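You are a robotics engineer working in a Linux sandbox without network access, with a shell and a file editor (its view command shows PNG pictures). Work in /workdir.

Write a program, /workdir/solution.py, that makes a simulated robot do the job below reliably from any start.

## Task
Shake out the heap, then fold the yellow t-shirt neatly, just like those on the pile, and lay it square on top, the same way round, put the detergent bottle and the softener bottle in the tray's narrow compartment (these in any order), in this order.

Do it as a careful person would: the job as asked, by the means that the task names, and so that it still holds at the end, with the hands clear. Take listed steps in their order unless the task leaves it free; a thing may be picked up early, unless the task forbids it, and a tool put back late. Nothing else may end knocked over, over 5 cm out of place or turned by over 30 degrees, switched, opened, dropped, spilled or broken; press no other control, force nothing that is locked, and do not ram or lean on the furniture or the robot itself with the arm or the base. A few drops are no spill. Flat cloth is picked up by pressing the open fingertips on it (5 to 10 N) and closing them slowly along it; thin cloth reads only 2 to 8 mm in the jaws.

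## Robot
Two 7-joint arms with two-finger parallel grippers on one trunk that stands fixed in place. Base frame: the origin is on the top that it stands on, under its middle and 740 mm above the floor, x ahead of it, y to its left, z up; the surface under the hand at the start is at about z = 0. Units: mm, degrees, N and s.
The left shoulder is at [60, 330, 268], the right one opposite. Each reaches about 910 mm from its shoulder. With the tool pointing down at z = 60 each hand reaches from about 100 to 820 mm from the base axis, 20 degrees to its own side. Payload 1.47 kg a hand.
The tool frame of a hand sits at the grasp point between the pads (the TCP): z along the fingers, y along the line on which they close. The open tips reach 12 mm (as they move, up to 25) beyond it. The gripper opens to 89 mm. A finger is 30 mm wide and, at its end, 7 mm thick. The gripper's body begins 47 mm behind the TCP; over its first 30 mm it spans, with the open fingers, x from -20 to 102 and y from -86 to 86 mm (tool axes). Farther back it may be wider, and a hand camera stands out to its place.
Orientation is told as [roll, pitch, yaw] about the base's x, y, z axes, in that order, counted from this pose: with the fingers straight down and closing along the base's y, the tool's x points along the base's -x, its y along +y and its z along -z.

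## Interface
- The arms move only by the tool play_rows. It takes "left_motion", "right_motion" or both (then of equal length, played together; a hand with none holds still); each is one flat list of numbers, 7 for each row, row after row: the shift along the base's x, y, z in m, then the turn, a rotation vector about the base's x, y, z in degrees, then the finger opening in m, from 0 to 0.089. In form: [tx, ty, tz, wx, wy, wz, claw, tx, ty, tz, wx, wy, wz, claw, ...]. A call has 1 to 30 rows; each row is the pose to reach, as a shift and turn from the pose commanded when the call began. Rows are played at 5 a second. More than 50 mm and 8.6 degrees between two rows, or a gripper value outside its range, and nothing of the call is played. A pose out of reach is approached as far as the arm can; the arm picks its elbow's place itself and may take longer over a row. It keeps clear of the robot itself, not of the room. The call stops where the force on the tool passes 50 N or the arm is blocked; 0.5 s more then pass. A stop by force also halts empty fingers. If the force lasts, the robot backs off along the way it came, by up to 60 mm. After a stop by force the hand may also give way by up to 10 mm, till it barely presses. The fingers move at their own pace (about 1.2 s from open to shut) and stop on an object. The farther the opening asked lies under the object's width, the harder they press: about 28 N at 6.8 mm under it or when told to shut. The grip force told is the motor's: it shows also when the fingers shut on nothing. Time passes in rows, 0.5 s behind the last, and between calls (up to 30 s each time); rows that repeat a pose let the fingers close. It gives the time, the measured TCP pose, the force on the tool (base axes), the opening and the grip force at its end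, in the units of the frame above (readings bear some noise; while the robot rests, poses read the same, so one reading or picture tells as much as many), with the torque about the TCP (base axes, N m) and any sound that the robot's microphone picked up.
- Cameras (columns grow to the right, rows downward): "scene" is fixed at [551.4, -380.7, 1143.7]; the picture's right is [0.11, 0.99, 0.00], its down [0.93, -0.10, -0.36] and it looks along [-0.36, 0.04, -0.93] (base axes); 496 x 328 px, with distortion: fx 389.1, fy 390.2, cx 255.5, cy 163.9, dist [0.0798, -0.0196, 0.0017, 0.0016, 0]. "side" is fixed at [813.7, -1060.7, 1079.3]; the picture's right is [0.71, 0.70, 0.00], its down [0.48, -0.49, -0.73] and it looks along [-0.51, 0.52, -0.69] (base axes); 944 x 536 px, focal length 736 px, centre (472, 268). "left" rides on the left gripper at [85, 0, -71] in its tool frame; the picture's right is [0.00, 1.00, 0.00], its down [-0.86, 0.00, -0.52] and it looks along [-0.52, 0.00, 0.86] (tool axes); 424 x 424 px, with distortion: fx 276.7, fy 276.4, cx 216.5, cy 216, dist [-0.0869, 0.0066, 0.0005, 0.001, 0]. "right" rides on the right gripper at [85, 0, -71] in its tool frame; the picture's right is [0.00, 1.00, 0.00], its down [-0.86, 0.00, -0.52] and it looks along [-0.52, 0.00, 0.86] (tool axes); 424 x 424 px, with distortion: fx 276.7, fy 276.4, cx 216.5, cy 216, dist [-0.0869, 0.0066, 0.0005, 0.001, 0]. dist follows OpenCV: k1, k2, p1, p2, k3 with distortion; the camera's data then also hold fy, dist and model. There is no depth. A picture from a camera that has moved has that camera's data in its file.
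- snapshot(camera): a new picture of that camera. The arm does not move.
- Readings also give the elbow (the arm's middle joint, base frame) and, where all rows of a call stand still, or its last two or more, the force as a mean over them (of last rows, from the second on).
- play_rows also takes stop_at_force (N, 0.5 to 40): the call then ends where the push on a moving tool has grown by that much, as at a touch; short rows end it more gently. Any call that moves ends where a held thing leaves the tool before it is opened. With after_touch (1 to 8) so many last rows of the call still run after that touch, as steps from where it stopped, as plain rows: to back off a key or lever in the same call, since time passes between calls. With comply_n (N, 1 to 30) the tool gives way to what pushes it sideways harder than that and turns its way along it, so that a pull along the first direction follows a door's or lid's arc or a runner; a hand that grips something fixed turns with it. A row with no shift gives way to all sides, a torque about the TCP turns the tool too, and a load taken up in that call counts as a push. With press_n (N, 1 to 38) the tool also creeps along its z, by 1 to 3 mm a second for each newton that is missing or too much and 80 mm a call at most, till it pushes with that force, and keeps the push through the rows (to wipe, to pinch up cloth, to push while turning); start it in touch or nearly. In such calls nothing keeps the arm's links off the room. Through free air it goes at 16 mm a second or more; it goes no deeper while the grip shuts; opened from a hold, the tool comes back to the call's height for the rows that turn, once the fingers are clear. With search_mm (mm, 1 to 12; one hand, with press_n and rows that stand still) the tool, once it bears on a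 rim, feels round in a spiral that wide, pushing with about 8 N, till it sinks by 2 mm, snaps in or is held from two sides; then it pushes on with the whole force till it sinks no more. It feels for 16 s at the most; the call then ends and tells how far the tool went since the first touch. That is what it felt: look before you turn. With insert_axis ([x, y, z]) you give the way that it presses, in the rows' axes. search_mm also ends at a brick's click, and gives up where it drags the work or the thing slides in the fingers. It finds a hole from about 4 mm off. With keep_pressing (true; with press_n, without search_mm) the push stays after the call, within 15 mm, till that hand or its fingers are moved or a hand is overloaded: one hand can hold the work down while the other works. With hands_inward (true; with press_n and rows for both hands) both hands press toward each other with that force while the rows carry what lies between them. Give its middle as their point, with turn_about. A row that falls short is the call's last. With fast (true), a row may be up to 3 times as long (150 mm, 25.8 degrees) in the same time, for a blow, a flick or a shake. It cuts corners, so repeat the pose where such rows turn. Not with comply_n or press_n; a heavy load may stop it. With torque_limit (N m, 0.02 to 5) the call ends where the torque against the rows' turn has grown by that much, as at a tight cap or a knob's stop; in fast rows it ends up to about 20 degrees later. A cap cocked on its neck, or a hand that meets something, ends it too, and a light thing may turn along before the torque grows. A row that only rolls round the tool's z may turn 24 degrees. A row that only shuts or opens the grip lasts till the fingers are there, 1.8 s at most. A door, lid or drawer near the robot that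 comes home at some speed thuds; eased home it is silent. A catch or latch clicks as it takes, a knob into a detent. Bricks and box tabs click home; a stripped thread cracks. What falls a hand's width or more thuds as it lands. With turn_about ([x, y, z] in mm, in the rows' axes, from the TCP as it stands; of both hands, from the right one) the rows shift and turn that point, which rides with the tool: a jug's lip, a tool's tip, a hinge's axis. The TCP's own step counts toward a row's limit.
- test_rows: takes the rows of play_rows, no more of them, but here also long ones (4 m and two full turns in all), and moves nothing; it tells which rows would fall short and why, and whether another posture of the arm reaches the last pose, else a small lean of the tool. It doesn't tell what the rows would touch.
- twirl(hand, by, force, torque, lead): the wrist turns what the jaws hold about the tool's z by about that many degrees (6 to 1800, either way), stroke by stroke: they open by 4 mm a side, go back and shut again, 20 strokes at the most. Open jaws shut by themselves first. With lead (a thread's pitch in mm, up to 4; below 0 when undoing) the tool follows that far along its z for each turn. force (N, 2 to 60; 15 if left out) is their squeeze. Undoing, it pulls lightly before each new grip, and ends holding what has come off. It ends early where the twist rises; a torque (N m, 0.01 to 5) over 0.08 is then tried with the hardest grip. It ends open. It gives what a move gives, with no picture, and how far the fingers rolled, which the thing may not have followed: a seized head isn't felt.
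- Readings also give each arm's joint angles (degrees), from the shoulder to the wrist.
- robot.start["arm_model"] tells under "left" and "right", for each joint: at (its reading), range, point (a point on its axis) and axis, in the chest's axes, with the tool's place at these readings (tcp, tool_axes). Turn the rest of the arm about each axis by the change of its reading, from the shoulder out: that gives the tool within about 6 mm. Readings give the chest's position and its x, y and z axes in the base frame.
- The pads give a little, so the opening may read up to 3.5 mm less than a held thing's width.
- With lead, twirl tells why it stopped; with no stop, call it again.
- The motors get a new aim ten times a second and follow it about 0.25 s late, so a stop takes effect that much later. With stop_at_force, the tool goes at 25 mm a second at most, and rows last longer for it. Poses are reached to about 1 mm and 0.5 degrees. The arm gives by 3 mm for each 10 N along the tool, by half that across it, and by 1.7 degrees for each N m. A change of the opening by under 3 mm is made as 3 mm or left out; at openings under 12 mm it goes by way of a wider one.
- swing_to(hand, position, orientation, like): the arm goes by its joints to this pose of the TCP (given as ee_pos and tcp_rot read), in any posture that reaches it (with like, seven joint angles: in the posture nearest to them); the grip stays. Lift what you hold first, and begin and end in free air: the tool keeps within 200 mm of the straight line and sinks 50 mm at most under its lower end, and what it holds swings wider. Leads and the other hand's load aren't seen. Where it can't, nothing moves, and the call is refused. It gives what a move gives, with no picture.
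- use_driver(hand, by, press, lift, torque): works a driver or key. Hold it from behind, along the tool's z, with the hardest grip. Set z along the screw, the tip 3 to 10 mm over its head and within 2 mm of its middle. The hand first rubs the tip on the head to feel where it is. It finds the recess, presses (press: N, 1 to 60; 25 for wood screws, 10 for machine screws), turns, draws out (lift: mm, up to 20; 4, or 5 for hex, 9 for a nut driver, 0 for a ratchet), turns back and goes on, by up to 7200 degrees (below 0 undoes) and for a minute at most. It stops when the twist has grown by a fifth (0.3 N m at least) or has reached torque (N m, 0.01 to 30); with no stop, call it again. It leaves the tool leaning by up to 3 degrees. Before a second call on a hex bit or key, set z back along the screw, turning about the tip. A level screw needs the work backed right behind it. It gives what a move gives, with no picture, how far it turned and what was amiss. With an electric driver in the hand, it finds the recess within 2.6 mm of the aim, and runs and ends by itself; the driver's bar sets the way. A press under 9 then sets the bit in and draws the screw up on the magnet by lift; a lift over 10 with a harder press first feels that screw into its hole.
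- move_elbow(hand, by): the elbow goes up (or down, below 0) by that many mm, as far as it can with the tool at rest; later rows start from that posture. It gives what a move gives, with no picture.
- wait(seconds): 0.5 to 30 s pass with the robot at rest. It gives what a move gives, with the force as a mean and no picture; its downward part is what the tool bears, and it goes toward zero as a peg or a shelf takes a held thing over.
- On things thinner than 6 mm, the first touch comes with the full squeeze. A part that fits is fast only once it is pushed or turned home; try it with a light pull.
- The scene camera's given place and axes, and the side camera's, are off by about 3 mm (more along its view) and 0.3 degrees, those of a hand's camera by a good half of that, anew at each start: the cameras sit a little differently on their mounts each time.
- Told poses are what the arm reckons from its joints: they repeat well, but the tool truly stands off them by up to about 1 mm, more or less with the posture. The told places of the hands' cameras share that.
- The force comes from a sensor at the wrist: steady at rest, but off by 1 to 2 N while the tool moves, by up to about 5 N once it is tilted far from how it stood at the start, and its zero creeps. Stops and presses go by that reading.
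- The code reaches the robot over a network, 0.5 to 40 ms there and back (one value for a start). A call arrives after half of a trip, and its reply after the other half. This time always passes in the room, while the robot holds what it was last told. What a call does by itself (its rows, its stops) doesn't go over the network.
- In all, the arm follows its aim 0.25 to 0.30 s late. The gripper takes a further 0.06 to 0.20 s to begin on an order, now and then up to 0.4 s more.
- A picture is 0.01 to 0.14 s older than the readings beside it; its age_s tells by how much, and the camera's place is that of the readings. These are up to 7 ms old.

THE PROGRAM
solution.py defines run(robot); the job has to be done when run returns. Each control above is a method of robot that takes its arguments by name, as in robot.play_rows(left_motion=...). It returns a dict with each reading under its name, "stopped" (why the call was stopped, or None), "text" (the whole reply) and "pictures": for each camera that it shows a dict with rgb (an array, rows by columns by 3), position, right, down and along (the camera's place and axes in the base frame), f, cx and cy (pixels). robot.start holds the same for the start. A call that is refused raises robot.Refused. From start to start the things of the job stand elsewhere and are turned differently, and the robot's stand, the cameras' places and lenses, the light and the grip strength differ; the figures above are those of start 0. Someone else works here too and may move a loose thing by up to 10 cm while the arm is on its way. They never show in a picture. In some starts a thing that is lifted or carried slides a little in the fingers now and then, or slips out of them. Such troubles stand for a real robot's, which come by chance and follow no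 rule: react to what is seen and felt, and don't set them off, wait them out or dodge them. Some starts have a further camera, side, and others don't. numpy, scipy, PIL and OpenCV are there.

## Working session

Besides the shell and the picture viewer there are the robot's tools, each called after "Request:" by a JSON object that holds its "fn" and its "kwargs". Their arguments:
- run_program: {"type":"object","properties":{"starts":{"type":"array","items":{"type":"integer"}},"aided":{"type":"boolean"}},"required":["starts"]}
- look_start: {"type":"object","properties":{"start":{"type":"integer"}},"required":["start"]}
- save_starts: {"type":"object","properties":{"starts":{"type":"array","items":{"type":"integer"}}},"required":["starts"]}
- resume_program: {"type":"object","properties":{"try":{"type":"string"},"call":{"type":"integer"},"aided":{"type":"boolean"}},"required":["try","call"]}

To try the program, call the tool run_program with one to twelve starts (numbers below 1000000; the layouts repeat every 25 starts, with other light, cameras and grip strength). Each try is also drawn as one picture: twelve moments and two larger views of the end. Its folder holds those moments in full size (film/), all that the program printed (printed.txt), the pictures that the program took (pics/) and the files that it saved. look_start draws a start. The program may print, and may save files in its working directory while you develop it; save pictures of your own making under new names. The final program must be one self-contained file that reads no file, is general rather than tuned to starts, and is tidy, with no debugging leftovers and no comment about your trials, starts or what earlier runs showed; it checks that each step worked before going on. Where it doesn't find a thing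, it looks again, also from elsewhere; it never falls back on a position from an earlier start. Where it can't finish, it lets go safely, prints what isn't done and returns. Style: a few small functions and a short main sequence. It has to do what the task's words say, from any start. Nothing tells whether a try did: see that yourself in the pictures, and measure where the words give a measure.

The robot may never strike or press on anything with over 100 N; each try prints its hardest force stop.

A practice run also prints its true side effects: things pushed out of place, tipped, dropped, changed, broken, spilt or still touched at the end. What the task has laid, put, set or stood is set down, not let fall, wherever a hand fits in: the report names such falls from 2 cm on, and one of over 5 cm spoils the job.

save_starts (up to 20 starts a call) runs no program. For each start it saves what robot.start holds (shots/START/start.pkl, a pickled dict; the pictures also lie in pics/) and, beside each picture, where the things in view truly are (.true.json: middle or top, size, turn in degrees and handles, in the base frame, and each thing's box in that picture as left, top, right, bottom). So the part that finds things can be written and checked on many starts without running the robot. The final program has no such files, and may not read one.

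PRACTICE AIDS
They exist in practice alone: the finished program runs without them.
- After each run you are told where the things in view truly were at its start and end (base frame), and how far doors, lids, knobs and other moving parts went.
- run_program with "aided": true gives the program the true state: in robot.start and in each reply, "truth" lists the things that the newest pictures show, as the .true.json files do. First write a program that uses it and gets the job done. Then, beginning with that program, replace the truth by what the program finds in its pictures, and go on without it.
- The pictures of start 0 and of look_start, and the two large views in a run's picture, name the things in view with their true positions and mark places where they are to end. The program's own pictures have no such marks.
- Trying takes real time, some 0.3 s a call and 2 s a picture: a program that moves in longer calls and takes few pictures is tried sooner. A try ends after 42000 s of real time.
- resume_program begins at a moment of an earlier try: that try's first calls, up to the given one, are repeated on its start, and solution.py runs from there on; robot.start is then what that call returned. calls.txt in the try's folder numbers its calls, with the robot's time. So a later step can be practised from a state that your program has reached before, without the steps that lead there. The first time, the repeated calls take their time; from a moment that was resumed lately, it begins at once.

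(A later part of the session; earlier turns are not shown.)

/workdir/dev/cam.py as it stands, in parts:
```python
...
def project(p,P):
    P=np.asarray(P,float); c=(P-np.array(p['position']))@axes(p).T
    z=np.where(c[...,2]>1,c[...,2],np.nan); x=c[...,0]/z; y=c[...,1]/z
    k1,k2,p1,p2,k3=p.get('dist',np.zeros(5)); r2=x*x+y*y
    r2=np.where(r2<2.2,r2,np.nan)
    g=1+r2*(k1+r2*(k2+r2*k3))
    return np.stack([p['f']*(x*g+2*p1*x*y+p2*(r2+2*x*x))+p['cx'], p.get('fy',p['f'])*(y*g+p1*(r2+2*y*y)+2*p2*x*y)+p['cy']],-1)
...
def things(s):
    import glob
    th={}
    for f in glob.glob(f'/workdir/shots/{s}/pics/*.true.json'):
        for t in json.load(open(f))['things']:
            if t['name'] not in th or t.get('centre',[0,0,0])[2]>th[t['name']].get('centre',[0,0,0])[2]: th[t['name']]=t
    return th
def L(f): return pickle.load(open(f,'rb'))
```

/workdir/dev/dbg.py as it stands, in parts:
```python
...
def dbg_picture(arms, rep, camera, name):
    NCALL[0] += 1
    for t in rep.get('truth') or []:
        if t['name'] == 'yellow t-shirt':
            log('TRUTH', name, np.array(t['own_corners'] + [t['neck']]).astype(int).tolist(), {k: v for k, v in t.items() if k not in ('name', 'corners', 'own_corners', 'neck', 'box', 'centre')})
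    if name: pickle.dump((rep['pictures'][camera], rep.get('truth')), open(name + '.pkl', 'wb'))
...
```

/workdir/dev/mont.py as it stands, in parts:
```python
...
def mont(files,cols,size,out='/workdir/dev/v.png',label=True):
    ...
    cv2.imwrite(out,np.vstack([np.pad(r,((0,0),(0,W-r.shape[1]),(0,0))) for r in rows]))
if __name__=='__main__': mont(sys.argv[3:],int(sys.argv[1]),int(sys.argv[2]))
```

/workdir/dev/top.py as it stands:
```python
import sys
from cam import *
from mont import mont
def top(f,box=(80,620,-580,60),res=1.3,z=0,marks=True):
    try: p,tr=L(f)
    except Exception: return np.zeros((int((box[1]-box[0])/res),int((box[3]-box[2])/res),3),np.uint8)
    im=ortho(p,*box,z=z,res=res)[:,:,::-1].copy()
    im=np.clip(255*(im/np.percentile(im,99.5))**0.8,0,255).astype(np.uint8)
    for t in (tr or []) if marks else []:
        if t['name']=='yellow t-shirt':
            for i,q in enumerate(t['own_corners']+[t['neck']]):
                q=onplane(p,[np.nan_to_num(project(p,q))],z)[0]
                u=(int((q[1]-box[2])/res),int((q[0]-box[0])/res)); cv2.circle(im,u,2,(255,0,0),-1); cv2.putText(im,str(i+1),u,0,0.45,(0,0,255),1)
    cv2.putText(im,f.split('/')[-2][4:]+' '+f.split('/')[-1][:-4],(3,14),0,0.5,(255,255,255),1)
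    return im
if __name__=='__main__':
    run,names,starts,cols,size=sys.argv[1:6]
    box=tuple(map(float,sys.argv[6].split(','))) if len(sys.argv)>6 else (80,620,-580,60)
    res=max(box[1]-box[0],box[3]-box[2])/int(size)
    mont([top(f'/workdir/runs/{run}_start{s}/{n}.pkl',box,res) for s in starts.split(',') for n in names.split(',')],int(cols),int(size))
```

Request:
{"fn": "run_program", "kwargs": {"starts": [12,13,14,15,16,17,18,19,20,21,22,23], "aided": true}}

```text
start 12: the program ran to its end; ended at 166 s after 82 calls; force stops 0; side effects: none; picture: runs/009_start12/film.png
truly, at the start (base frame, mm): yellow t-shirt middle [67.0, -582.0, 32.0], its own corners (two of the hem, then the upper outer ends) [[146.0, -591.0, 1.0], [73.0, -586.0, 1.0], [36.0, -476.0, 1.0], [108.0, -667.0, 1.0]], the middle of its top edge [-11.0, -544.0, 5.0], 21% lying open; detergent bottle middle [547.0, -660.0, 64.0], turned 115.0 degrees; tray's narrow compartment top [318.0, 131.0, 4.0], turned 89.0 degrees; softener bottle middle [439.0, -646.0, 64.0], turned 105.0 degrees; folded yellow t-shirt middle [489.0, 130.0, 35.0], turned 89.0 degrees; folded yellow t-shirt middle [483.0, 130.0, 14.0], turned 88.0 degrees; brown offer tray middle [446.0, 129.0, 8.0], turned 89.0 degrees
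truly, at the end (base frame, mm): yellow t-shirt middle [517.0, 148.0, 54.0], its own corners (two of the hem, then the upper outer ends) [[466.0, 59.0, 54.0], [414.0, 218.0, 50.0], [486.0, 147.0, 59.0], [468.0, 26.0, 68.0]], the middle of its top edge [385.0, 182.0, 47.0], 36% lying open; detergent bottle middle [547.0, -660.0, 64.0], turned 115.0 degrees; tray's narrow compartment top [318.0, 131.0, 4.0], turned 89.0 degrees; softener bottle middle [439.0, -646.0, 64.0], turned 105.0 degrees; folded yellow t-shirt middle [489.0, 130.0, 35.0], turned 89.0 degrees; folded yellow t-shirt middle [483.0, 130.0, 14.0], turned 88.0 degrees; brown offer tray middle [446.0, 129.0, 8.0], turned 89.0 degrees

start 13: the program ran to its end; ended at 129 s after 63 calls; force stops 0; side effects: none; picture: runs/009_start13/film.png
truly, at the start (base frame, mm): yellow t-shirt middle [64.0, -555.0, 32.0], its own corners (two of the hem, then the upper outer ends) [[143.0, -554.0, 1.0], [70.0, -559.0, 1.0], [19.0, -454.0, 1.0], [115.0, -635.0, 1.0]], the middle of its top edge [-19.0, -528.0, 5.0], 21% lying open; detergent bottle middle [519.0, -629.0, 64.0], turned 78.0 degrees; tray's narrow compartment top [292.0, 148.0, 4.0], turned 90.0 degrees; softener bottle middle [437.0, -654.0, 64.0], turned 102.0 degrees; folded yellow t-shirt middle [463.0, 150.0, 35.0], turned 91.0 degrees; brown offer tray middle [420.0, 148.0, 8.0], turned 90.0 degrees; folded yellow t-shirt middle [456.0, 149.0, 14.0], turned 90.0 degrees
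truly, at the end (base frame, mm): yellow t-shirt middle [473.0, 150.0, 52.0], its own corners (two of the hem, then the upper outer ends) [[421.0, 27.0, 17.0], [396.0, 259.0, 17.0], [407.0, 270.0, 19.0], [410.0, 39.0, 30.0]], the middle of its top edge [357.0, 170.0, 47.0], 37% lying open; detergent bottle middle [519.0, -629.0, 64.0], turned 78.0 degrees; tray's narrow compartment top [292.0, 148.0, 4.0], turned 90.0 degrees; softener bottle middle [437.0, -654.0, 64.0], turned 102.0 degrees; folded yellow t-shirt middle [463.0, 150.0, 35.0], turned 91.0 degrees; folded yellow t-shirt middle [456.0, 149.0, 14.0], turned 90.0 degrees; brown offer tray middle [420.0, 148.0, 8.0], turned 90.0 degrees; trial toilet cleaner bottle middle [255.0, 694.0, 75.0], turned 110.0 degrees; trial floor cleaner bottle middle [165.0, 700.0, 73.0], turned -110.0 degrees

start 14: the program ran to its end; ended at 119 s after 58 calls; force stops 0; side effects: none; picture: runs/009_start14/film.png
truly, at the start (base frame, mm): yellow t-shirt middle [50.0, -668.0, 32.0], its own corners (two of the hem, then the upper outer ends) [[129.0, -660.0, 1.0], [57.0, -671.0, 1.0], [-3.0, -570.0, 1.0], [108.0, -742.0, 1.0]], the middle of its top edge [-35.0, -647.0, 5.0], 21% lying open; detergent bottle middle [513.0, -625.0, 64.0], turned 119.0 degrees; tray's narrow compartment top [292.0, 181.0, 4.0], turned 81.0 degrees; softener bottle middle [374.0, -627.0, 64.0], turned 81.0 degrees; folded yellow t-shirt middle [462.0, 156.0, 35.0], turned 81.0 degrees; folded yellow t-shirt middle [455.0, 162.0, 14.0], turned 80.0 degrees; brown offer tray middle [419.0, 161.0, 8.0], turned 81.0 degrees
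truly, at the end (base frame, mm): yellow t-shirt middle [484.0, 152.0, 57.0], its own corners (two of the hem, then the upper outer ends) [[455.0, 169.0, 58.0], [409.0, 231.0, 54.0], [461.0, 146.0, 57.0], [425.0, 225.0, 47.0]], the middle of its top edge [357.0, 179.0, 47.0], 31% lying open; detergent bottle middle [513.0, -625.0, 64.0], turned 119.0 degrees; tray's narrow compartment top [292.0, 181.0, 4.0], turned 81.0 degrees; softener bottle middle [374.0, -627.0, 64.0], turned 81.0 degrees; folded yellow t-shirt middle [462.0, 156.0, 35.0], turned 81.0 degrees; folded yellow t-shirt middle [455.0, 162.0, 14.0], turned 80.0 degrees; brown offer tray middle [419.0, 161.0, 8.0], turned 81.0 degrees; trial disinfectant bottle middle [340.0, 705.0, 66.0], turned -140.0 degrees; trial toilet cleaner bottle middle [255.0, 694.0, 75.0], turned 110.0 degrees; trial floor cleaner bottle middle [165.0, 700.0, 73.0], turned -110.0 degrees
truly, parts that move: door lever turns from 0 (shut) to 40 (open) degrees: -0 at the start, -0 to -0 on the way, -0 at the end

start 15: the program ran to its end; ended at 175 s after 84 calls; force stops 0; side effects: none; picture: runs/009_start15/film.png
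truly, at the start (base frame, mm): yellow t-shirt middle [-14.0, -550.0, 32.0], its own corners (two of the hem, then the upper outer ends) [[65.0, -556.0, 1.0], [-8.0, -554.0, 1.0], [-49.0, -445.0, 1.0], [29.0, -634.0, 1.0]], the middle of its top edge [-94.0, -515.0, 5.0], 20% lying open; detergent bottle middle [428.0, -649.0, 64.0], turned 116.0 degrees; tray's narrow compartment top [201.0, 198.0, 4.0], turned 83.0 degrees; softener bottle middle [313.0, -628.0, 64.0], turned 65.0 degrees; folded yellow t-shirt middle [372.0, 178.0, 35.0], turned 83.0 degrees; folded yellow t-shirt middle [366.0, 183.0, 14.0], turned 82.0 degrees; brown offer tray middle [329.0, 182.0, 8.0], turned 83.0 degrees
truly, at the end (base frame, mm): yellow t-shirt middle [409.0, 187.0, 56.0], its own corners (two of the hem, then the upper outer ends) [[356.0, 113.0, 49.0], [320.0, 256.0, 47.0], [385.0, 177.0, 61.0], [343.0, 79.0, 66.0]], the middle of its top edge [280.0, 238.0, 47.0], 34% lying open; detergent bottle middle [428.0, -649.0, 64.0], turned 116.0 degrees; tray's narrow compartment top [201.0, 198.0, 4.0], turned 83.0 degrees; softener bottle middle [313.0, -628.0, 64.0], turned 65.0 degrees; folded yellow t-shirt middle [372.0, 178.0, 35.0], turned 83.0 degrees; folded yellow t-shirt middle [366.0, 183.0, 14.0], turned 82.0 degrees; brown offer tray middle [329.0, 182.0, 8.0], turned 83.0 degrees; trial disinfectant bottle middle [240.0, 705.0, 66.0], turned -140.0 degrees

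start 16: the program ran to its end; ended at 140 s after 62 calls; force stops 0; side effects: none; picture: runs/009_start16/film.png
truly, at the start (base frame, mm): yellow t-shirt middle [104.0, -542.0, 32.0], its own corners (two of the hem, then the upper outer ends) [[182.0, -560.0, 1.0], [110.0, -547.0, 1.0], [85.0, -433.0, 1.0], [135.0, -632.0, 1.0]], the middle of its top edge [30.0, -496.0, 5.0], 20% lying open; detergent bottle middle [473.0, -647.0, 64.0], turned 81.0 degrees; tray's narrow compartment top [300.0, 199.0, 4.0], turned 78.0 degrees; softener bottle middle [394.0, -626.0, 64.0], turned 97.0 degrees; folded yellow t-shirt middle [468.0, 166.0, 35.0], turned 79.0 degrees; folded yellow t-shirt middle [462.0, 172.0, 14.0], turned 78.0 degrees; brown offer tray middle [425.0, 173.0, 8.0], turned 78.0 degrees
truly, at the end (base frame, mm): yellow t-shirt middle [473.0, 168.0, 55.0], its own corners (two of the hem, then the upper outer ends) [[370.0, 89.0, 44.0], [445.0, 293.0, 6.0], [466.0, 253.0, 59.0], [416.0, 76.0, 44.0]], the middle of its top edge [348.0, 188.0, 74.0], 39% lying open; detergent bottle middle [473.0, -647.0, 64.0], turned 81.0 degrees; tray's narrow compartment top [300.0, 199.0, 4.0], turned 78.0 degrees; softener bottle middle [394.0, -626.0, 64.0], turned 97.0 degrees; folded yellow t-shirt middle [462.0, 172.0, 14.0], turned 78.0 degrees; brown offer tray middle [426.0, 173.0, 8.0], turned 78.0 degrees; trial disinfectant bottle middle [340.0, 705.0, 66.0], turned -140.0 degrees; trial floor cleaner bottle middle [165.0, 700.0, 73.0], turned -110.0 degrees

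start 17: the program ran to its end; ended at 127 s after 58 calls; force stops 0; side effects: none; picture: runs/009_start17/film.png
truly, at the start (base frame, mm): yellow t-shirt middle [-13.0, -577.0, 32.0], its own corners (two of the hem, then the upper outer ends) [[64.0, -558.0, 1.0], [-6.0, -579.0, 1.0], [-80.0, -489.0, 1.0], [55.0, -642.0, 1.0]], the middle of its top edge [-100.0, -570.0, 5.0], 20% lying open; detergent bottle middle [419.0, -639.0, 64.0], turned 86.0 degrees; tray's narrow compartment top [197.0, 158.0, 4.0], turned 80.0 degrees; softener bottle middle [310.0, -633.0, 64.0], turned 92.0 degrees; folded yellow t-shirt middle [367.0, 130.0, 35.0], turned 81.0 degrees; folded yellow t-shirt middle [361.0, 137.0, 14.0], turned 80.0 degrees; brown offer tray middle [324.0, 136.0, 8.0], turned 80.0 degrees
truly, at the end (base frame, mm): yellow t-shirt middle [386.0, 128.0, 58.0], its own corners (two of the hem, then the upper outer ends) [[314.0, 139.0, 48.0], [310.0, 212.0, 56.0], [375.0, 129.0, 53.0], [355.0, 190.0, 47.0]], the middle of its top edge [269.0, 139.0, 47.0], 29% lying open; detergent bottle middle [419.0, -639.0, 64.0], turned 86.0 degrees; tray's narrow compartment top [197.0, 158.0, 4.0], turned 80.0 degrees; softener bottle middle [310.0, -633.0, 64.0], turned 92.0 degrees; folded yellow t-shirt middle [367.0, 130.0, 35.0], turned 81.0 degrees; folded yellow t-shirt middle [361.0, 137.0, 14.0], turned 80.0 degrees; brown offer tray middle [324.0, 136.0, 8.0], turned 80.0 degrees

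start 18: the program ran to its end; ended at 172 s after 79 calls; force stops 0; side effects: none; picture: runs/009_start18/film.png
truly, at the start (base frame, mm): yellow t-shirt middle [-50.0, -646.0, 32.0], its own corners (two of the hem, then the upper outer ends) [[30.0, -647.0, 1.0], [-43.0, -650.0, 1.0], [-92.0, -544.0, 1.0], [-1.0, -727.0, 1.0]], the middle of its top edge [-132.0, -617.0, 5.0], 21% lying open; detergent bottle middle [415.0, -653.0, 64.0], turned 84.0 degrees; tray's narrow compartment top [211.0, 171.0, 4.0], turned 88.0 degrees; softener bottle middle [261.0, -629.0, 64.0], turned 76.0 degrees; folded yellow t-shirt middle [383.0, 166.0, 35.0], turned 88.0 degrees; folded yellow t-shirt middle [376.0, 167.0, 14.0], turned 87.0 degrees; brown offer tray middle [340.0, 166.0, 8.0], turned 88.0 degrees
truly, at the end (base frame, mm): yellow t-shirt middle [415.0, 162.0, 62.0], its own corners (two of the hem, then the upper outer ends) [[339.0, 112.0, 49.0], [311.0, 224.0, 49.0], [381.0, 135.0, 77.0], [377.0, 149.0, 63.0]], the middle of its top edge [306.0, 180.0, 47.0], 28% lying open; detergent bottle middle [415.0, -653.0, 64.0], turned 84.0 degrees; tray's narrow compartment top [211.0, 171.0, 4.0], turned 88.0 degrees; softener bottle middle [261.0, -629.0, 64.0], turned 76.0 degrees; folded yellow t-shirt middle [383.0, 166.0, 35.0], turned 88.0 degrees; folded yellow t-shirt middle [376.0, 167.0, 14.0], turned 87.0 degrees; brown offer tray middle [340.0, 166.0, 8.0], turned 88.0 degrees; trial disinfectant bottle middle [240.0, 705.0, 66.0], turned -140.0 degrees; trial toilet cleaner bottle middle [155.0, 694.0, 75.0], turned 110.0 degrees
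truly, parts that move: door lever turns from 0 (shut) to 40 (open) degrees: -0 at the start, -0 to -0 on the way, -0 at the end

start 19: the program ran to its end; ended at 112 s after 62 calls; force stops 0; side effects: none; picture: runs/009_start19/film.png
truly, at the start (base frame, mm): yellow t-shirt middle [48.0, -555.0, 32.0], its own corners (two of the hem, then the upper outer ends) [[124.0, -579.0, 1.0], [53.0, -560.0, 1.0], [36.0, -445.0, 1.0], [72.0, -646.0, 1.0]], the middle of its top edge [-23.0, -503.0, 5.0], 21% lying open; detergent bottle middle [524.0, -643.0, 64.0], turned 89.0 degrees; tray's narrow compartment top [292.0, 212.0, 4.0], turned 78.0 degrees; softener bottle middle [397.0, -650.0, 64.0], turned 87.0 degrees; folded yellow t-shirt middle [460.0, 177.0, 35.0], turned 78.0 degrees; folded yellow t-shirt middle [455.0, 183.0, 14.0], turned 77.0 degrees; brown offer tray middle [418.0, 185.0, 8.0], turned 78.0 degrees
truly, at the end (base frame, mm): yellow t-shirt middle [425.0, 273.0, 44.0], its own corners (two of the hem, then the upper outer ends) [[423.0, 112.0, 47.0], [435.0, 315.0, 8.0], [460.0, 307.0, 28.0], [266.0, 254.0, 6.0]], the middle of its top edge [357.0, 373.0, 28.0], 34% lying open; detergent bottle middle [524.0, -643.0, 64.0], turned 89.0 degrees; tray's narrow compartment top [292.0, 212.0, 4.0], turned 78.0 degrees; softener bottle middle [397.0, -650.0, 64.0], turned 87.0 degrees; folded yellow t-shirt middle [460.0, 177.0, 35.0], turned 78.0 degrees; folded yellow t-shirt middle [455.0, 183.0, 14.0], turned 77.0 degrees; brown offer tray middle [418.0, 185.0, 8.0], turned 78.0 degrees; trial disinfectant bottle middle [340.0, 705.0, 66.0], turned -140.0 degrees; trial toilet cleaner bottle middle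 [255.0, 694.0, 75.0], turned 110.0 degrees; trial floor cleaner bottle middle [165.0, 700.0, 73.0], turned -110.0 degrees

start 20: the program ran to its end; ended at 129 s after 58 calls; force stops 0; side effects: none; picture: runs/009_start20/film.png
truly, at the start (base frame, mm): yellow t-shirt middle [121.0, -663.0, 32.0], its own corners (two of the hem, then the upper outer ends) [[201.0, -655.0, 1.0], [128.0, -667.0, 1.0], [67.0, -567.0, 1.0], [180.0, -738.0, 1.0]], the middle of its top edge [36.0, -645.0, 5.0], 21% lying open; detergent bottle middle [483.0, -664.0, 64.0], turned 78.0 degrees; tray's narrow compartment top [293.0, 148.0, 4.0], turned 101.0 degrees; softener bottle middle [369.0, -638.0, 64.0], turned 101.0 degrees; folded yellow t-shirt middle [461.0, 183.0, 35.0], turned 101.0 degrees; folded yellow t-shirt middle [453.0, 175.0, 14.0], turned 100.0 degrees; brown offer tray middle [419.0, 173.0, 8.0], turned 101.0 degrees
truly, at the end (base frame, mm): yellow t-shirt middle [503.0, 185.0, 58.0], its own corners (two of the hem, then the upper outer ends) [[526.0, 239.0, 49.0], [546.0, 158.0, 58.0], [447.0, 158.0, 56.0], [421.0, 232.0, 47.0]], the middle of its top edge [350.0, 166.0, 47.0], 33% lying open; detergent bottle middle [483.0, -664.0, 64.0], turned 78.0 degrees; tray's narrow compartment top [293.0, 148.0, 4.0], turned 101.0 degrees; softener bottle middle [369.0, -638.0, 64.0], turned 101.0 degrees; folded yellow t-shirt middle [461.0, 183.0, 35.0], turned 101.0 degrees; folded yellow t-shirt middle [453.0, 175.0, 14.0], turned 100.0 degrees; brown offer tray middle [419.0, 173.0, 8.0], turned 101.0 degrees; trial floor cleaner bottle middle [165.0, 700.0, 73.0], turned -110.0 degrees

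start 21: the program ran to its end; ended at 175 s after 82 calls; force stops 0; side effects: none; picture: runs/009_start21/film.png
truly, at the start (base frame, mm): yellow t-shirt middle [1.0, -673.0, 32.0], its own corners (two of the hem, then the upper outer ends) [[79.0, -657.0, 1.0], [9.0, -675.0, 1.0], [-62.0, -582.0, 1.0], [67.0, -741.0, 1.0]], the middle of its top edge [-85.0, -662.0, 5.0], 21% lying open; detergent bottle middle [390.0, -649.0, 64.0], turned 88.0 degrees; tray's narrow compartment top [203.0, 187.0, 4.0], turned 84.0 degrees; softener bottle middle [320.0, -646.0, 64.0], turned 97.0 degrees; folded yellow t-shirt middle [374.0, 171.0, 35.0], turned 85.0 degrees; folded yellow t-shirt middle [368.0, 176.0, 14.0], turned 84.0 degrees; brown offer tray middle [331.0, 174.0, 8.0], turned 84.0 degrees
truly, at the end (base frame, mm): yellow t-shirt middle [413.0, 170.0, 61.0], its own corners (two of the hem, then the upper outer ends) [[382.0, 89.0, 47.0], [343.0, 233.0, 47.0], [359.0, 157.0, 60.0], [390.0, 170.0, 62.0]], the middle of its top edge [273.0, 188.0, 47.0], 32% lying open; detergent bottle middle [390.0, -649.0, 64.0], turned 88.0 degrees; tray's narrow compartment top [203.0, 187.0, 4.0], turned 84.0 degrees; softener bottle middle [320.0, -646.0, 64.0], turned 97.0 degrees; folded yellow t-shirt middle [374.0, 171.0, 35.0], turned 85.0 degrees; folded yellow t-shirt middle [368.0, 176.0, 14.0], turned 84.0 degrees; brown offer tray middle [331.0, 174.0, 8.0], turned 84.0 degrees; trial disinfectant bottle middle [240.0, 705.0, 66.0], turned -140.0 degrees; trial toilet cleaner bottle middle [155.0, 694.0, 75.0], turned 110.0 degrees

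start 22: the program ran to its end; ended at 126 s after 63 calls; force stops 0; side effects: none; picture: runs/009_start22/film.png
truly, at the start (base frame, mm): yellow t-shirt middle [-52.0, -649.0, 32.0], its own corners (two of the hem, then the upper outer ends) [[27.0, -654.0, 1.0], [-46.0, -653.0, 1.0], [-90.0, -545.0, 1.0], [-7.0, -732.0, 1.0]], the middle of its top edge [-133.0, -616.0, 5.0], 21% lying open; detergent bottle middle [411.0, -640.0, 64.0], turned 117.0 degrees; tray's narrow compartment top [208.0, 163.0, 4.0], turned 87.0 degrees; softener bottle middle [291.0, -636.0, 64.0], turned 87.0 degrees; folded yellow t-shirt middle [380.0, 155.0, 35.0], turned 87.0 degrees; folded yellow t-shirt middle [373.0, 157.0, 14.0], turned 86.0 degrees; brown offer tray middle [337.0, 156.0, 8.0], turned 87.0 degrees
truly, at the end (base frame, mm): yellow t-shirt middle [390.0, 151.0, 53.0], its own corners (two of the hem, then the upper outer ends) [[296.0, 35.0, 6.0], [327.0, 241.0, 47.0], [359.0, 261.0, 30.0], [342.0, 89.0, 52.0]], the middle of its top edge [268.0, 132.0, 69.0], 38% lying open; detergent bottle middle [411.0, -640.0, 64.0], turned 117.0 degrees; tray's narrow compartment top [208.0, 163.0, 4.0], turned 87.0 degrees; softener bottle middle [291.0, -636.0, 64.0], turned 87.0 degrees; folded yellow t-shirt middle [380.0, 155.0, 35.0], turned 87.0 degrees; folded yellow t-shirt middle [373.0, 157.0, 14.0], turned 86.0 degrees; brown offer tray middle [337.0, 156.0, 8.0], turned 87.0 degrees
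truly, parts that move: door lever turns from 0 (shut) to 40 (open) degrees: -0 at the start, -0 to -0 on the way, -0 at the end

start 23: the program ran to its end; ended at 123 s after 58 calls; force stops 0; side effects: none; picture: runs/009_start23/film.png
truly, at the start (base frame, mm): yellow t-shirt middle [39.0, -615.0, 32.0], its own corners (two of the hem, then the upper outer ends) [[115.0, -593.0, 1.0], [46.0, -617.0, 1.0], [-31.0, -529.0, 1.0], [109.0, -678.0, 1.0]], the middle of its top edge [-48.0, -611.0, 5.0], 20% lying open; detergent bottle middle [529.0, -633.0, 64.0], turned 86.0 degrees; tray's narrow compartment top [309.0, 134.0, 4.0], turned 86.0 degrees; softener bottle middle [369.0, -632.0, 64.0], turned 106.0 degrees; door lever middle [-222.0, -1011.0, 281.0], turned to -0.0 degrees (shut 0.0, open 40.0); folded yellow t-shirt middle [481.0, 125.0, 35.0], turned 87.0 degrees; brown offer tray middle [437.0, 126.0, 8.0], turned 86.0 degrees; folded yellow t-shirt middle [474.0, 127.0, 14.0], turned 86.0 degrees
truly, at the end (base frame, mm): yellow t-shirt middle [520.0, 116.0, 56.0], its own corners (two of the hem, then the upper outer ends) [[562.0, 127.0, 47.0], [528.0, 81.0, 51.0], [471.0, 124.0, 52.0], [465.0, 178.0, 47.0]], the middle of its top edge [369.0, 125.0, 47.0], 33% lying open; detergent bottle middle [529.0, -633.0, 64.0], turned 86.0 degrees; tray's narrow compartment top [309.0, 134.0, 4.0], turned 86.0 degrees; softener bottle middle [369.0, -632.0, 64.0], turned 106.0 degrees; folded yellow t-shirt middle [481.0, 125.0, 35.0], turned 87.0 degrees; folded yellow t-shirt middle [474.0, 127.0, 14.0], turned 86.0 degrees; brown offer tray middle [437.0, 126.0, 8.0], turned 86.0 degrees
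truly, parts that move: door lever turns from 0 (shut) to 40 (open) degrees: -0 at the start, -0 to -0 on the way, -0 at the end
```

```bash
cd /workdir/dev; grep -h -A3 "STOP\|Traceback" ../runs/009_start*/log.txt | cut -c1-200 | head -30; python3 top.py 009 B,C,D,E 12,15,18,21 4 400 80,640,-660,-20; cp v.png v1.png; python3 top.py 009 end 12,15,18,21,13,16,19,22,14,17,20,23 4 380 220,660,-40,400
```

```text
STOP 55 stopped in row 10 (right hand): the held thing left the tool; the commanded pose is now the measured one
TIME stop 104.0 2321 call 55
   l [368. 292. 310.] -12 [-15.   3.] F [-0.4  0.3 -0.4] w 2.9 q [ -5 -19  11 116   2  97  -7]
   r [328. 107. 311.] -11 [-15.   3.] F [ 0.1 -0.6  0.1] w 0.0 q [ 3 22 62 84 -5 90 75]
```

View /workdir/dev/v1.png

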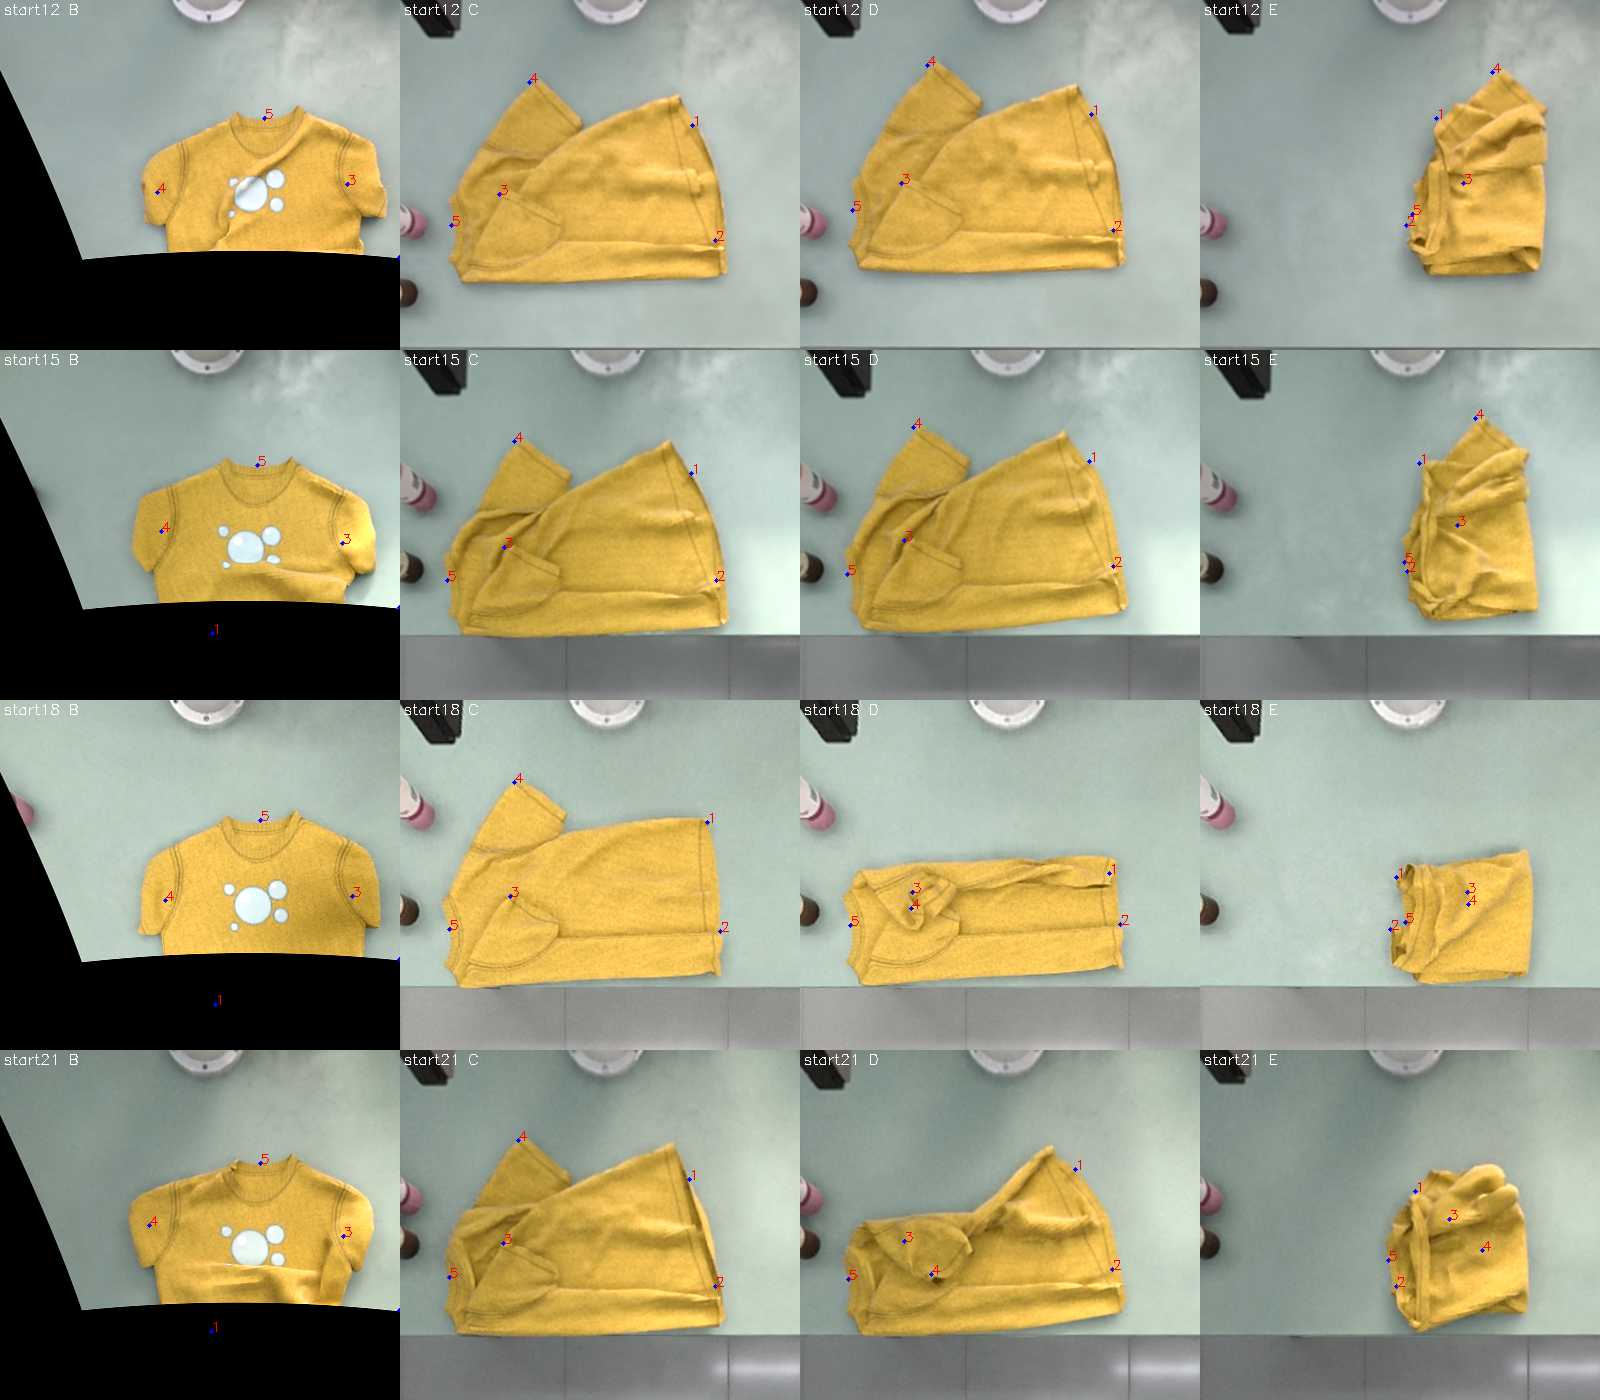

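View /workdir/dev/v.png

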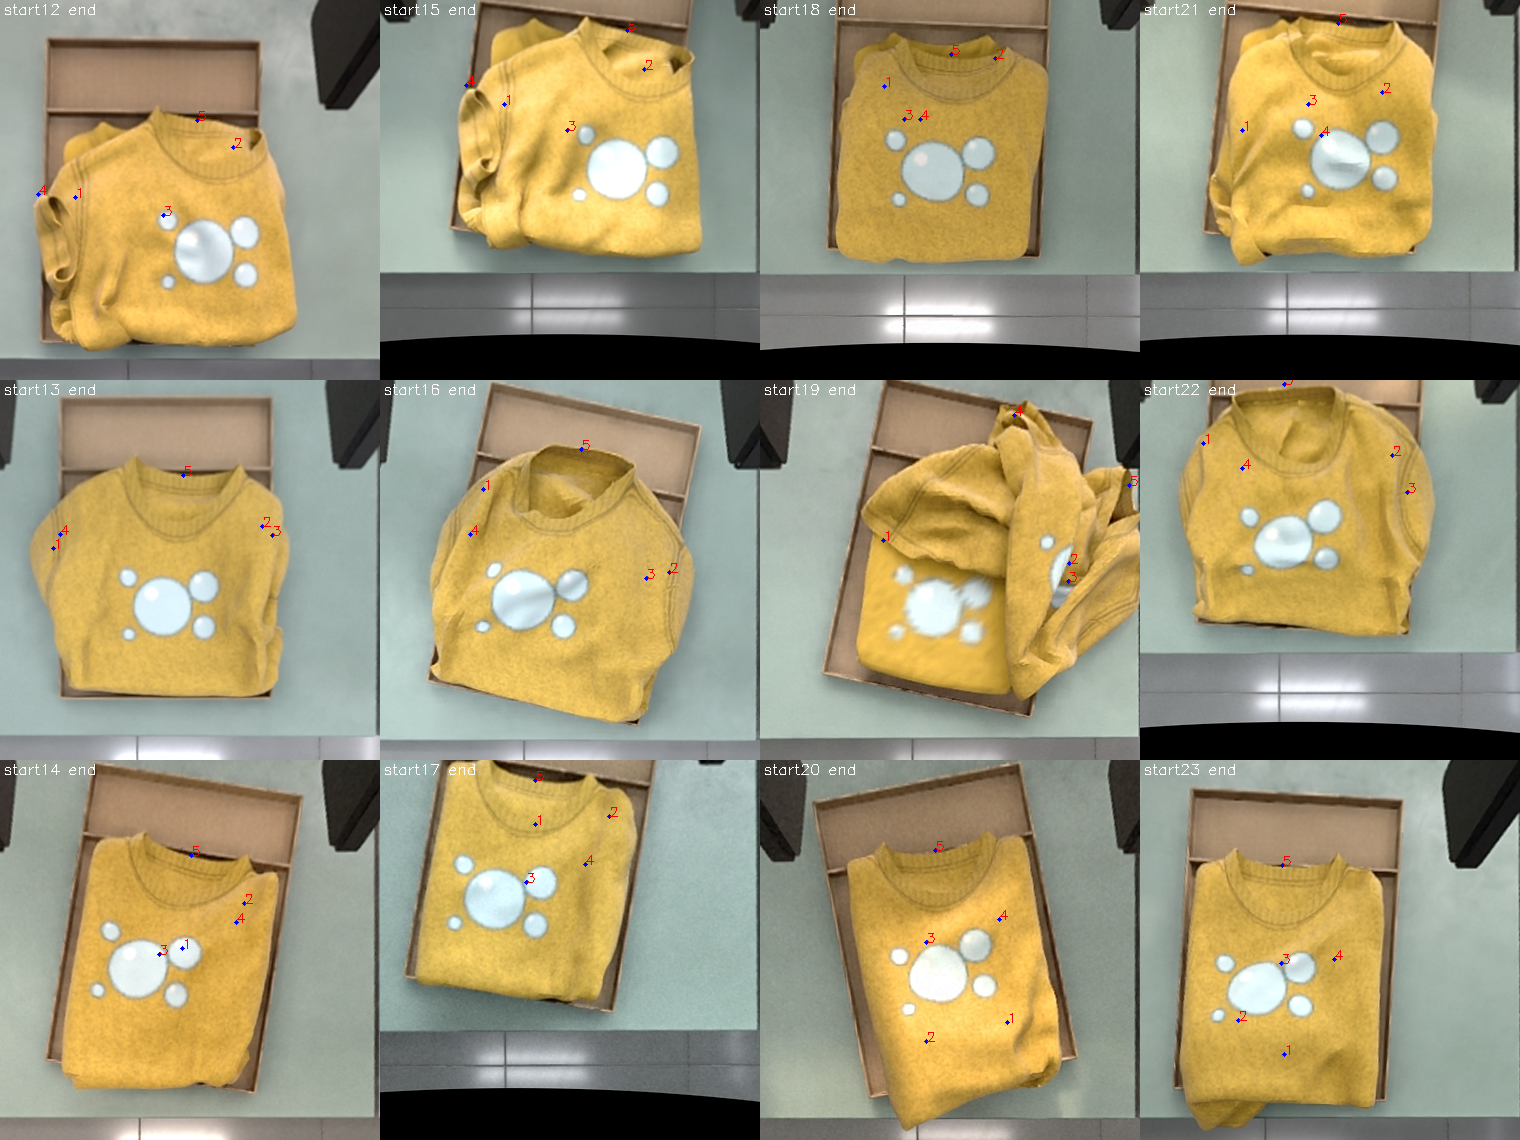

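```bash
cd /workdir/dev; python3 top.py 009 A,B,C 14,17,20,23 3 460 100,680,-600,60; cp v.png v1.png; for s in 14 17 20 23; do echo == $s; grep -A2 "TIME pinched" ../runs/009_start$s/log.txt | tail -8 | cut -c1-110; grep "collar\|TRUTH [BC] " ../runs/009_start$s/log.txt| cut -c1-150; ls ../runs/009_start$s | tr '\n' ' '; done
```

```text
== 14
--
TIME pinched 74.0 1669 call 34
   l [ 471. -133.    2.] -90 [0. 0.] F [-0.6 -1.3  6.1] w 4.0 q [ 42  43   8  90  -8  48 -37]
   r [ 473. -381.    3.] -90 [ 0. -0.] F [0.  0.6 7.5] w 4.4 q [-33  14  25 140 -12  28  92]
--
TIME pinched 100.1 2291 call 45
   l [ 335. -127.    3.] -4 [ 5. -1.] F [-0.6  0.7  8.2] w 4.4 q [ 45  28  16 117 -20  34  71]
   r [ 502. -134.    5.] -4 [-4.  0.] F [-0.8 -0.1  7. ] w 5.2 q [ -9  28  33 121 -20  41  41]
TRUTH B [[636, -406, 1], [644, -112, 12], [382, -107, 1], [372, -416, 1], [266, -248, 13]] {'top_z': 39.0, 'lies_open': 0.81}
collar 0.95 [ 248. -250.    0.] 0
TRUTH C [[423, -387, 2], [335, -130, 2], [430, -66, 1], [391, -413, 1], [293, -215, 2]] {'top_z': 29.0, 'lies_open': 0.53}
collar 0.95 [ 280. -212.    0.] -4 232.26
A.pkl B.pkl C.pkl C_side.pkl calls.txt carry_side.pkl drag.pkl end.pkl end_side.pkl film film.png hang_side.pkl heap.pkl log.txt over_side.pkl pics printed.txt solution.py == 17
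--
TIME pinched 83.7 1774 call 34
   l [ 476. -134.    3.] -84 [ 1. -0.] F [ 0.4 -0.5  7. ] w 5.8 q [ 43  43   7  89  -7  48 -32]
   r [ 500. -374.    3.] -84 [0. 0.] F [ 0.4 -0.4  5.7] w 4.3 q [-42  20  35 134 -22  31  94]
--
TIME pinched 107.1 2394 call 45
   l [ 337. -138.    5.] 0 [ 6. -1.] F [-0.1 -1.2  6.9] w 6.8 q [ 48  29  14 115 -21  35  76]
   r [ 499. -135.    6.] 0 [-5. -0.] F [0.1 0.3 7.1] w 7.2 q [-18  32  43 120 -28  45  42]
TRUTH B [[544, -395, -160], [543, -91, -140], [391, -108, 1], [360, -419, 1], [273, -261, 2]] {'top_z': 45.0, 'lies_open': 0.57}
collar 0.92 [ 264. -258.    0.] 6
TRUTH C [[348, -390, 2], [331, -104, 2], [435, -61, 1], [398, -409, 16], [304, -230, 2]] {'top_z': 40.0, 'lies_open': 0.5}
collar 0.93 [ 288. -226.    0.] 0 228.0
A.pkl B.pkl C.pkl C_side.pkl calls.txt carry_side.pkl drag.pkl end.pkl end_side.pkl film film.png hang_side.pkl heap.pkl log.txt over_side.pkl pics printed.txt solution.py == 20
--
TIME pinched 83.5 1815 call 34
   l [ 462. -137.    3.] -90 [-0. -1.] F [-0.8  0.1  7.6] w 4.1 q [ 42  42   9  91  -8  47 -36]
   r [ 464. -382.    4.] -90 [ 1. -0.] F [-0.5  0.   6.7] w 4.4 q [-39  12  30 142 -14  27  93]
--
TIME pinched 110.4 2454 call 45
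   l [ 324. -159.    2.] 4 [ 1. -0.] F [0.1 1.1 8. ] w 4.8 q [ 45  34  18 108 -16  40  76]
   r [ 513. -144.    4.] 4 [ 0. -0.] F [0.3 0.5 5.9] w 4.8 q [-14  28  36 123 -28  37  38]
TRUTH B [[634, -402, 3], [631, -135, 9], [365, -117, 1], [358, -419, 1], [250, -258, 2]] {'top_z': 40.0, 'lies_open': 0.81}
collar 0.98 [ 240. -258.    0.] 0
TRUTH C [[393, -362, 2], [408, -106, 2], [387, -80, 1], [384, -402, 1], [294, -250, 2]] {'top_z': 31.0, 'lies_open': 0.53}
collar 0.97 [ 282. -252.    0.] 4 254.93
A.pkl B.pkl C.pkl C_side.pkl calls.txt carry_side.pkl drag.pkl end.pkl end_side.pkl film film.png hang_side.pkl heap.pkl log.txt over_side.pkl pics printed.txt solution.py == 23
--
TIME pinched 77.2 1719 call 34
   l [ 476. -129.    3.] -92 [ 0. -0.] F [-0.1 -0.5  7.2] w 6.5 q [ 42  43   8  90  -7  48 -40]
   r [ 467. -378.    2.] -92 [ 0. -0.] F [-0.4 -0.2  6.8] w 4.8 q [-56  17  47 141 -26  29 104]
--
TIME pinched 103.8 2309 call 45
   l [ 328. -158.    2.] 4 [ 1. -0.] F [0.3 0.8 7.6] w 4.0 q [ 48  33  15 108 -13  40  74]
   r [ 509. -139.    4.] 4 [-0. -0.] F [0.3 0.  7.3] w 6.8 q [-23  32  47 122 -36  41  44]
TRUTH B [[634, -384, 2], [644, -93, -3], [384, -113, 1], [362, -418, 1], [263, -252, 8]] {'top_z': 39.0, 'lies_open': 0.83}
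collar 0.97 [ 248. -246.    0.] -2
TRUTH C [[388, -378, 4], [427, -78, 2], [400, -78, 1], [404, -412, 1], [295, -252, 2]] {'top_z': 31.0, 'lies_open': 0.52}
collar 0.98 [ 284. -250.    0.] 4 249.22
A.pkl B.pkl C.pkl C_side.pkl calls.txt carry_side.pkl drag.pkl end.pkl end_side.pkl film film.png hang_side.pkl heap.pkl log.txt over_side.pkl pics printed.txt solution.py 
```

View /workdir/dev/v1.png

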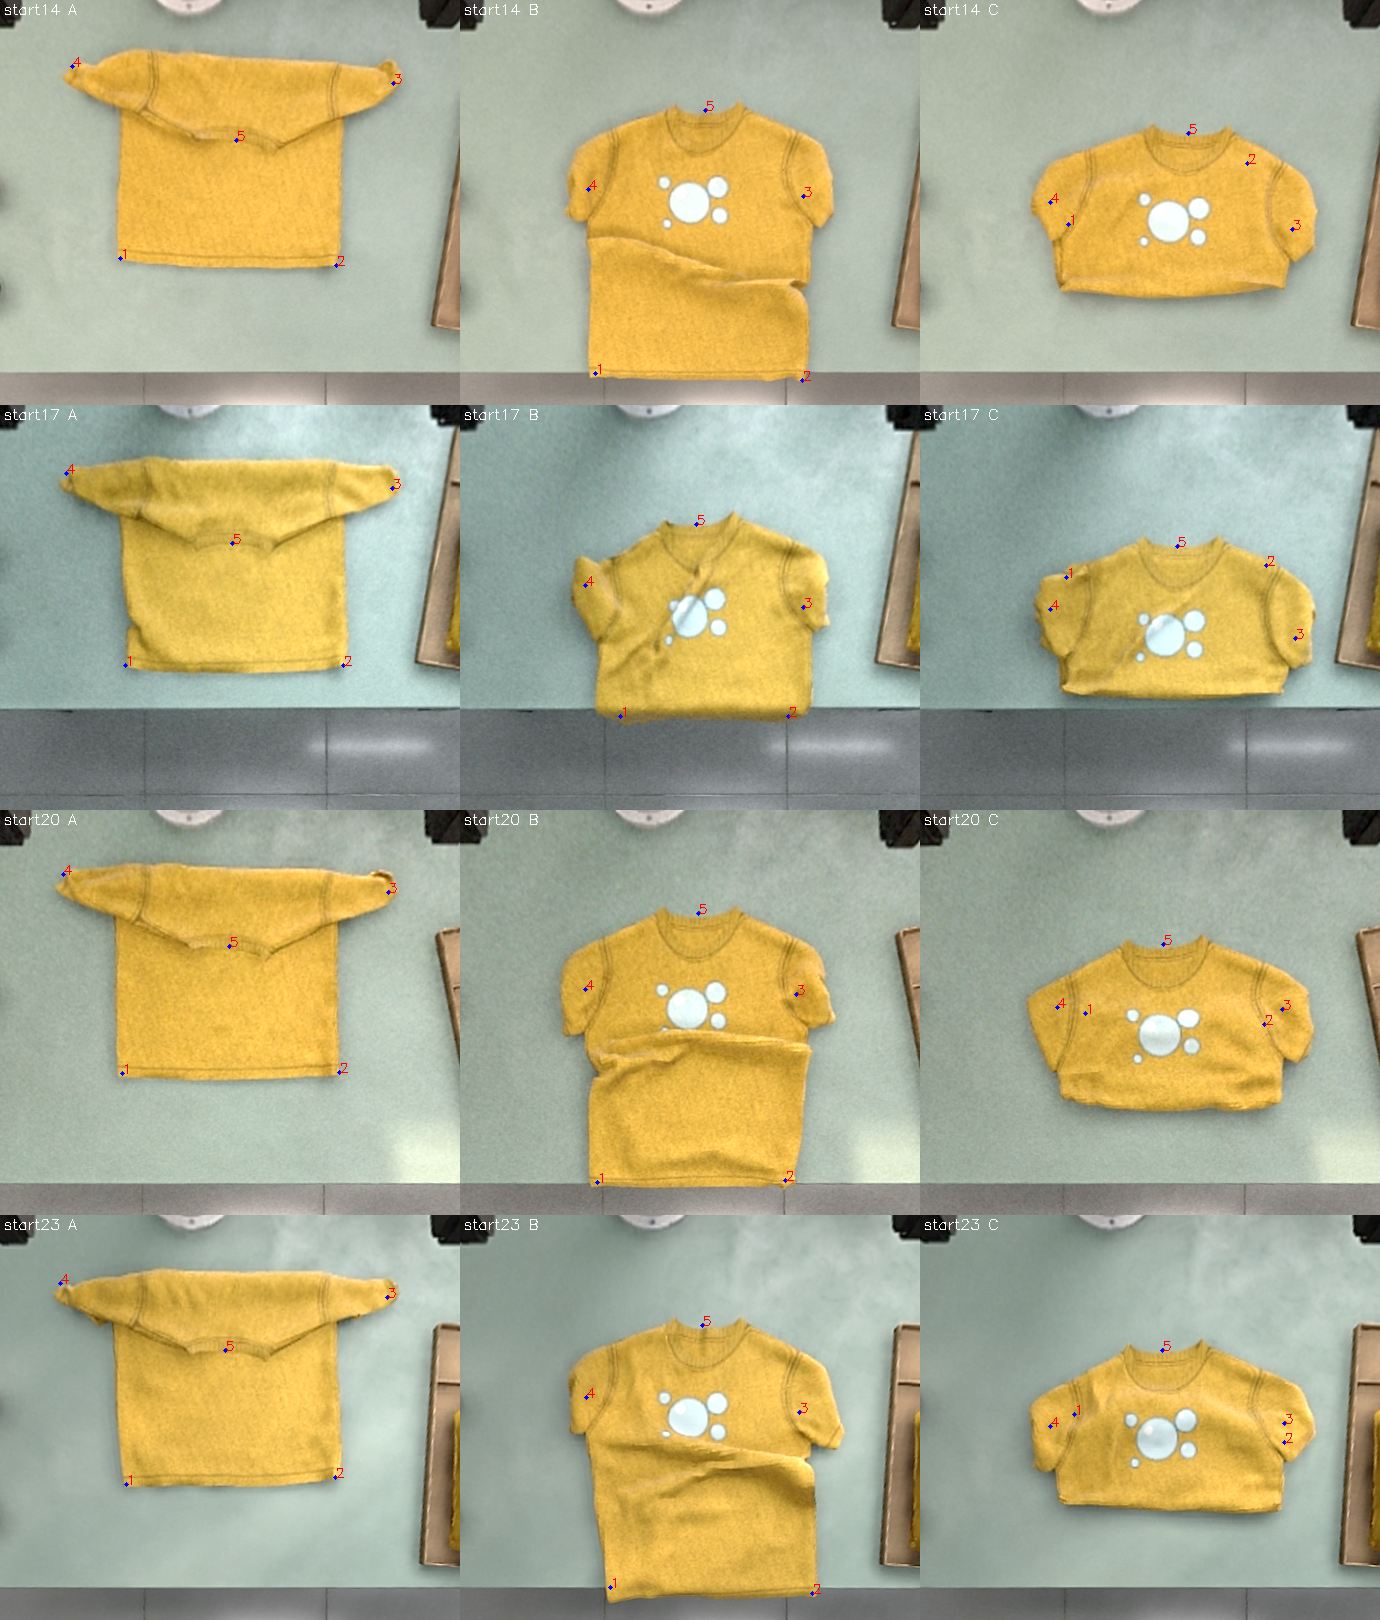

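```bash
cd /workdir/dev; cat > endv.py <<'E'
import sys
from cam import *
from mont import mont
def pile(run,s):
    import re
    t=things(int(s)%25)['folded yellow t-shirt']; return np.array(t['centre'][:2],float), t['yaw']%180-90
def endv(run,s,name='end',z=60,half=170,res=0.9):
    f=f'/workdir/runs/{run}_start{s}/{name}.pkl'
    n=int(2*half/res)
    try: p,tr=L(f)
    except Exception: return np.zeros((n,n,3),np.uint8)
    c,a=pile(run,s); g=np.array([np.cos(np.radians(a)),np.sin(np.radians(a))]); e=np.array([-g[1],g[0]])
    U,V=np.meshgrid(np.arange(n)*res-half,np.arange(n)*res-half,indexing='ij')
    P=np.dstack([c+U[...,None]*g+V[...,None]*e,np.full_like(U,z)])
    uv=np.nan_to_num(project(p,P),nan=-99).astype(np.float32)
    im=cv2.remap(p['rgb'],uv[...,0],uv[...,1],cv2.INTER_CUBIC)[:,:,::-1]
    im=np.clip(255*(im/np.percentile(im,99.5))**0.9,0,255).astype(np.uint8).copy()
    px=lambda u,v:(int((v+half)/res),int((u+half)/res))
    cv2.rectangle(im,px(-114.5,-94.5),px(114.5,94.5),(255,0,0),1); cv2.rectangle(im,px(-139.5,-119.5),px(139.5,119.5),(0,0,255),1)
    for t in (tr or []):
        if t['name']=='yellow t-shirt':
            for i,q in enumerate(t['own_corners']+[t['neck']]):
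                d=np.array(q[:2])-c; u=px(d@g,d@e); cv2.circle(im,u,2,(255,0,0),-1); cv2.putText(im,str(i+1),u,0,0.45,(0,0,255),1)
    cv2.putText(im,f'{s} {name}',(3,14),0,0.5,(255,255,255),1)
    return im
if __name__=='__main__':
    run,names,starts,cols,size=sys.argv[1:6]
    mont([endv(run,s,n,res=340/int(size)) for s in starts.split(',') for n in names.split(',')],int(cols),int(size))
E
python3 endv.py 009 end 14,17,18,23 4 380; cp v.png v1.png; cd ..; python3 dev/mont.py 4 400 $(for s in 14 17; do for n in carry_side over_side C_side end_side; do echo runs/009_start$s/$n.pkl@480,0,944,400; done; done)
```

```text
(no output)
```

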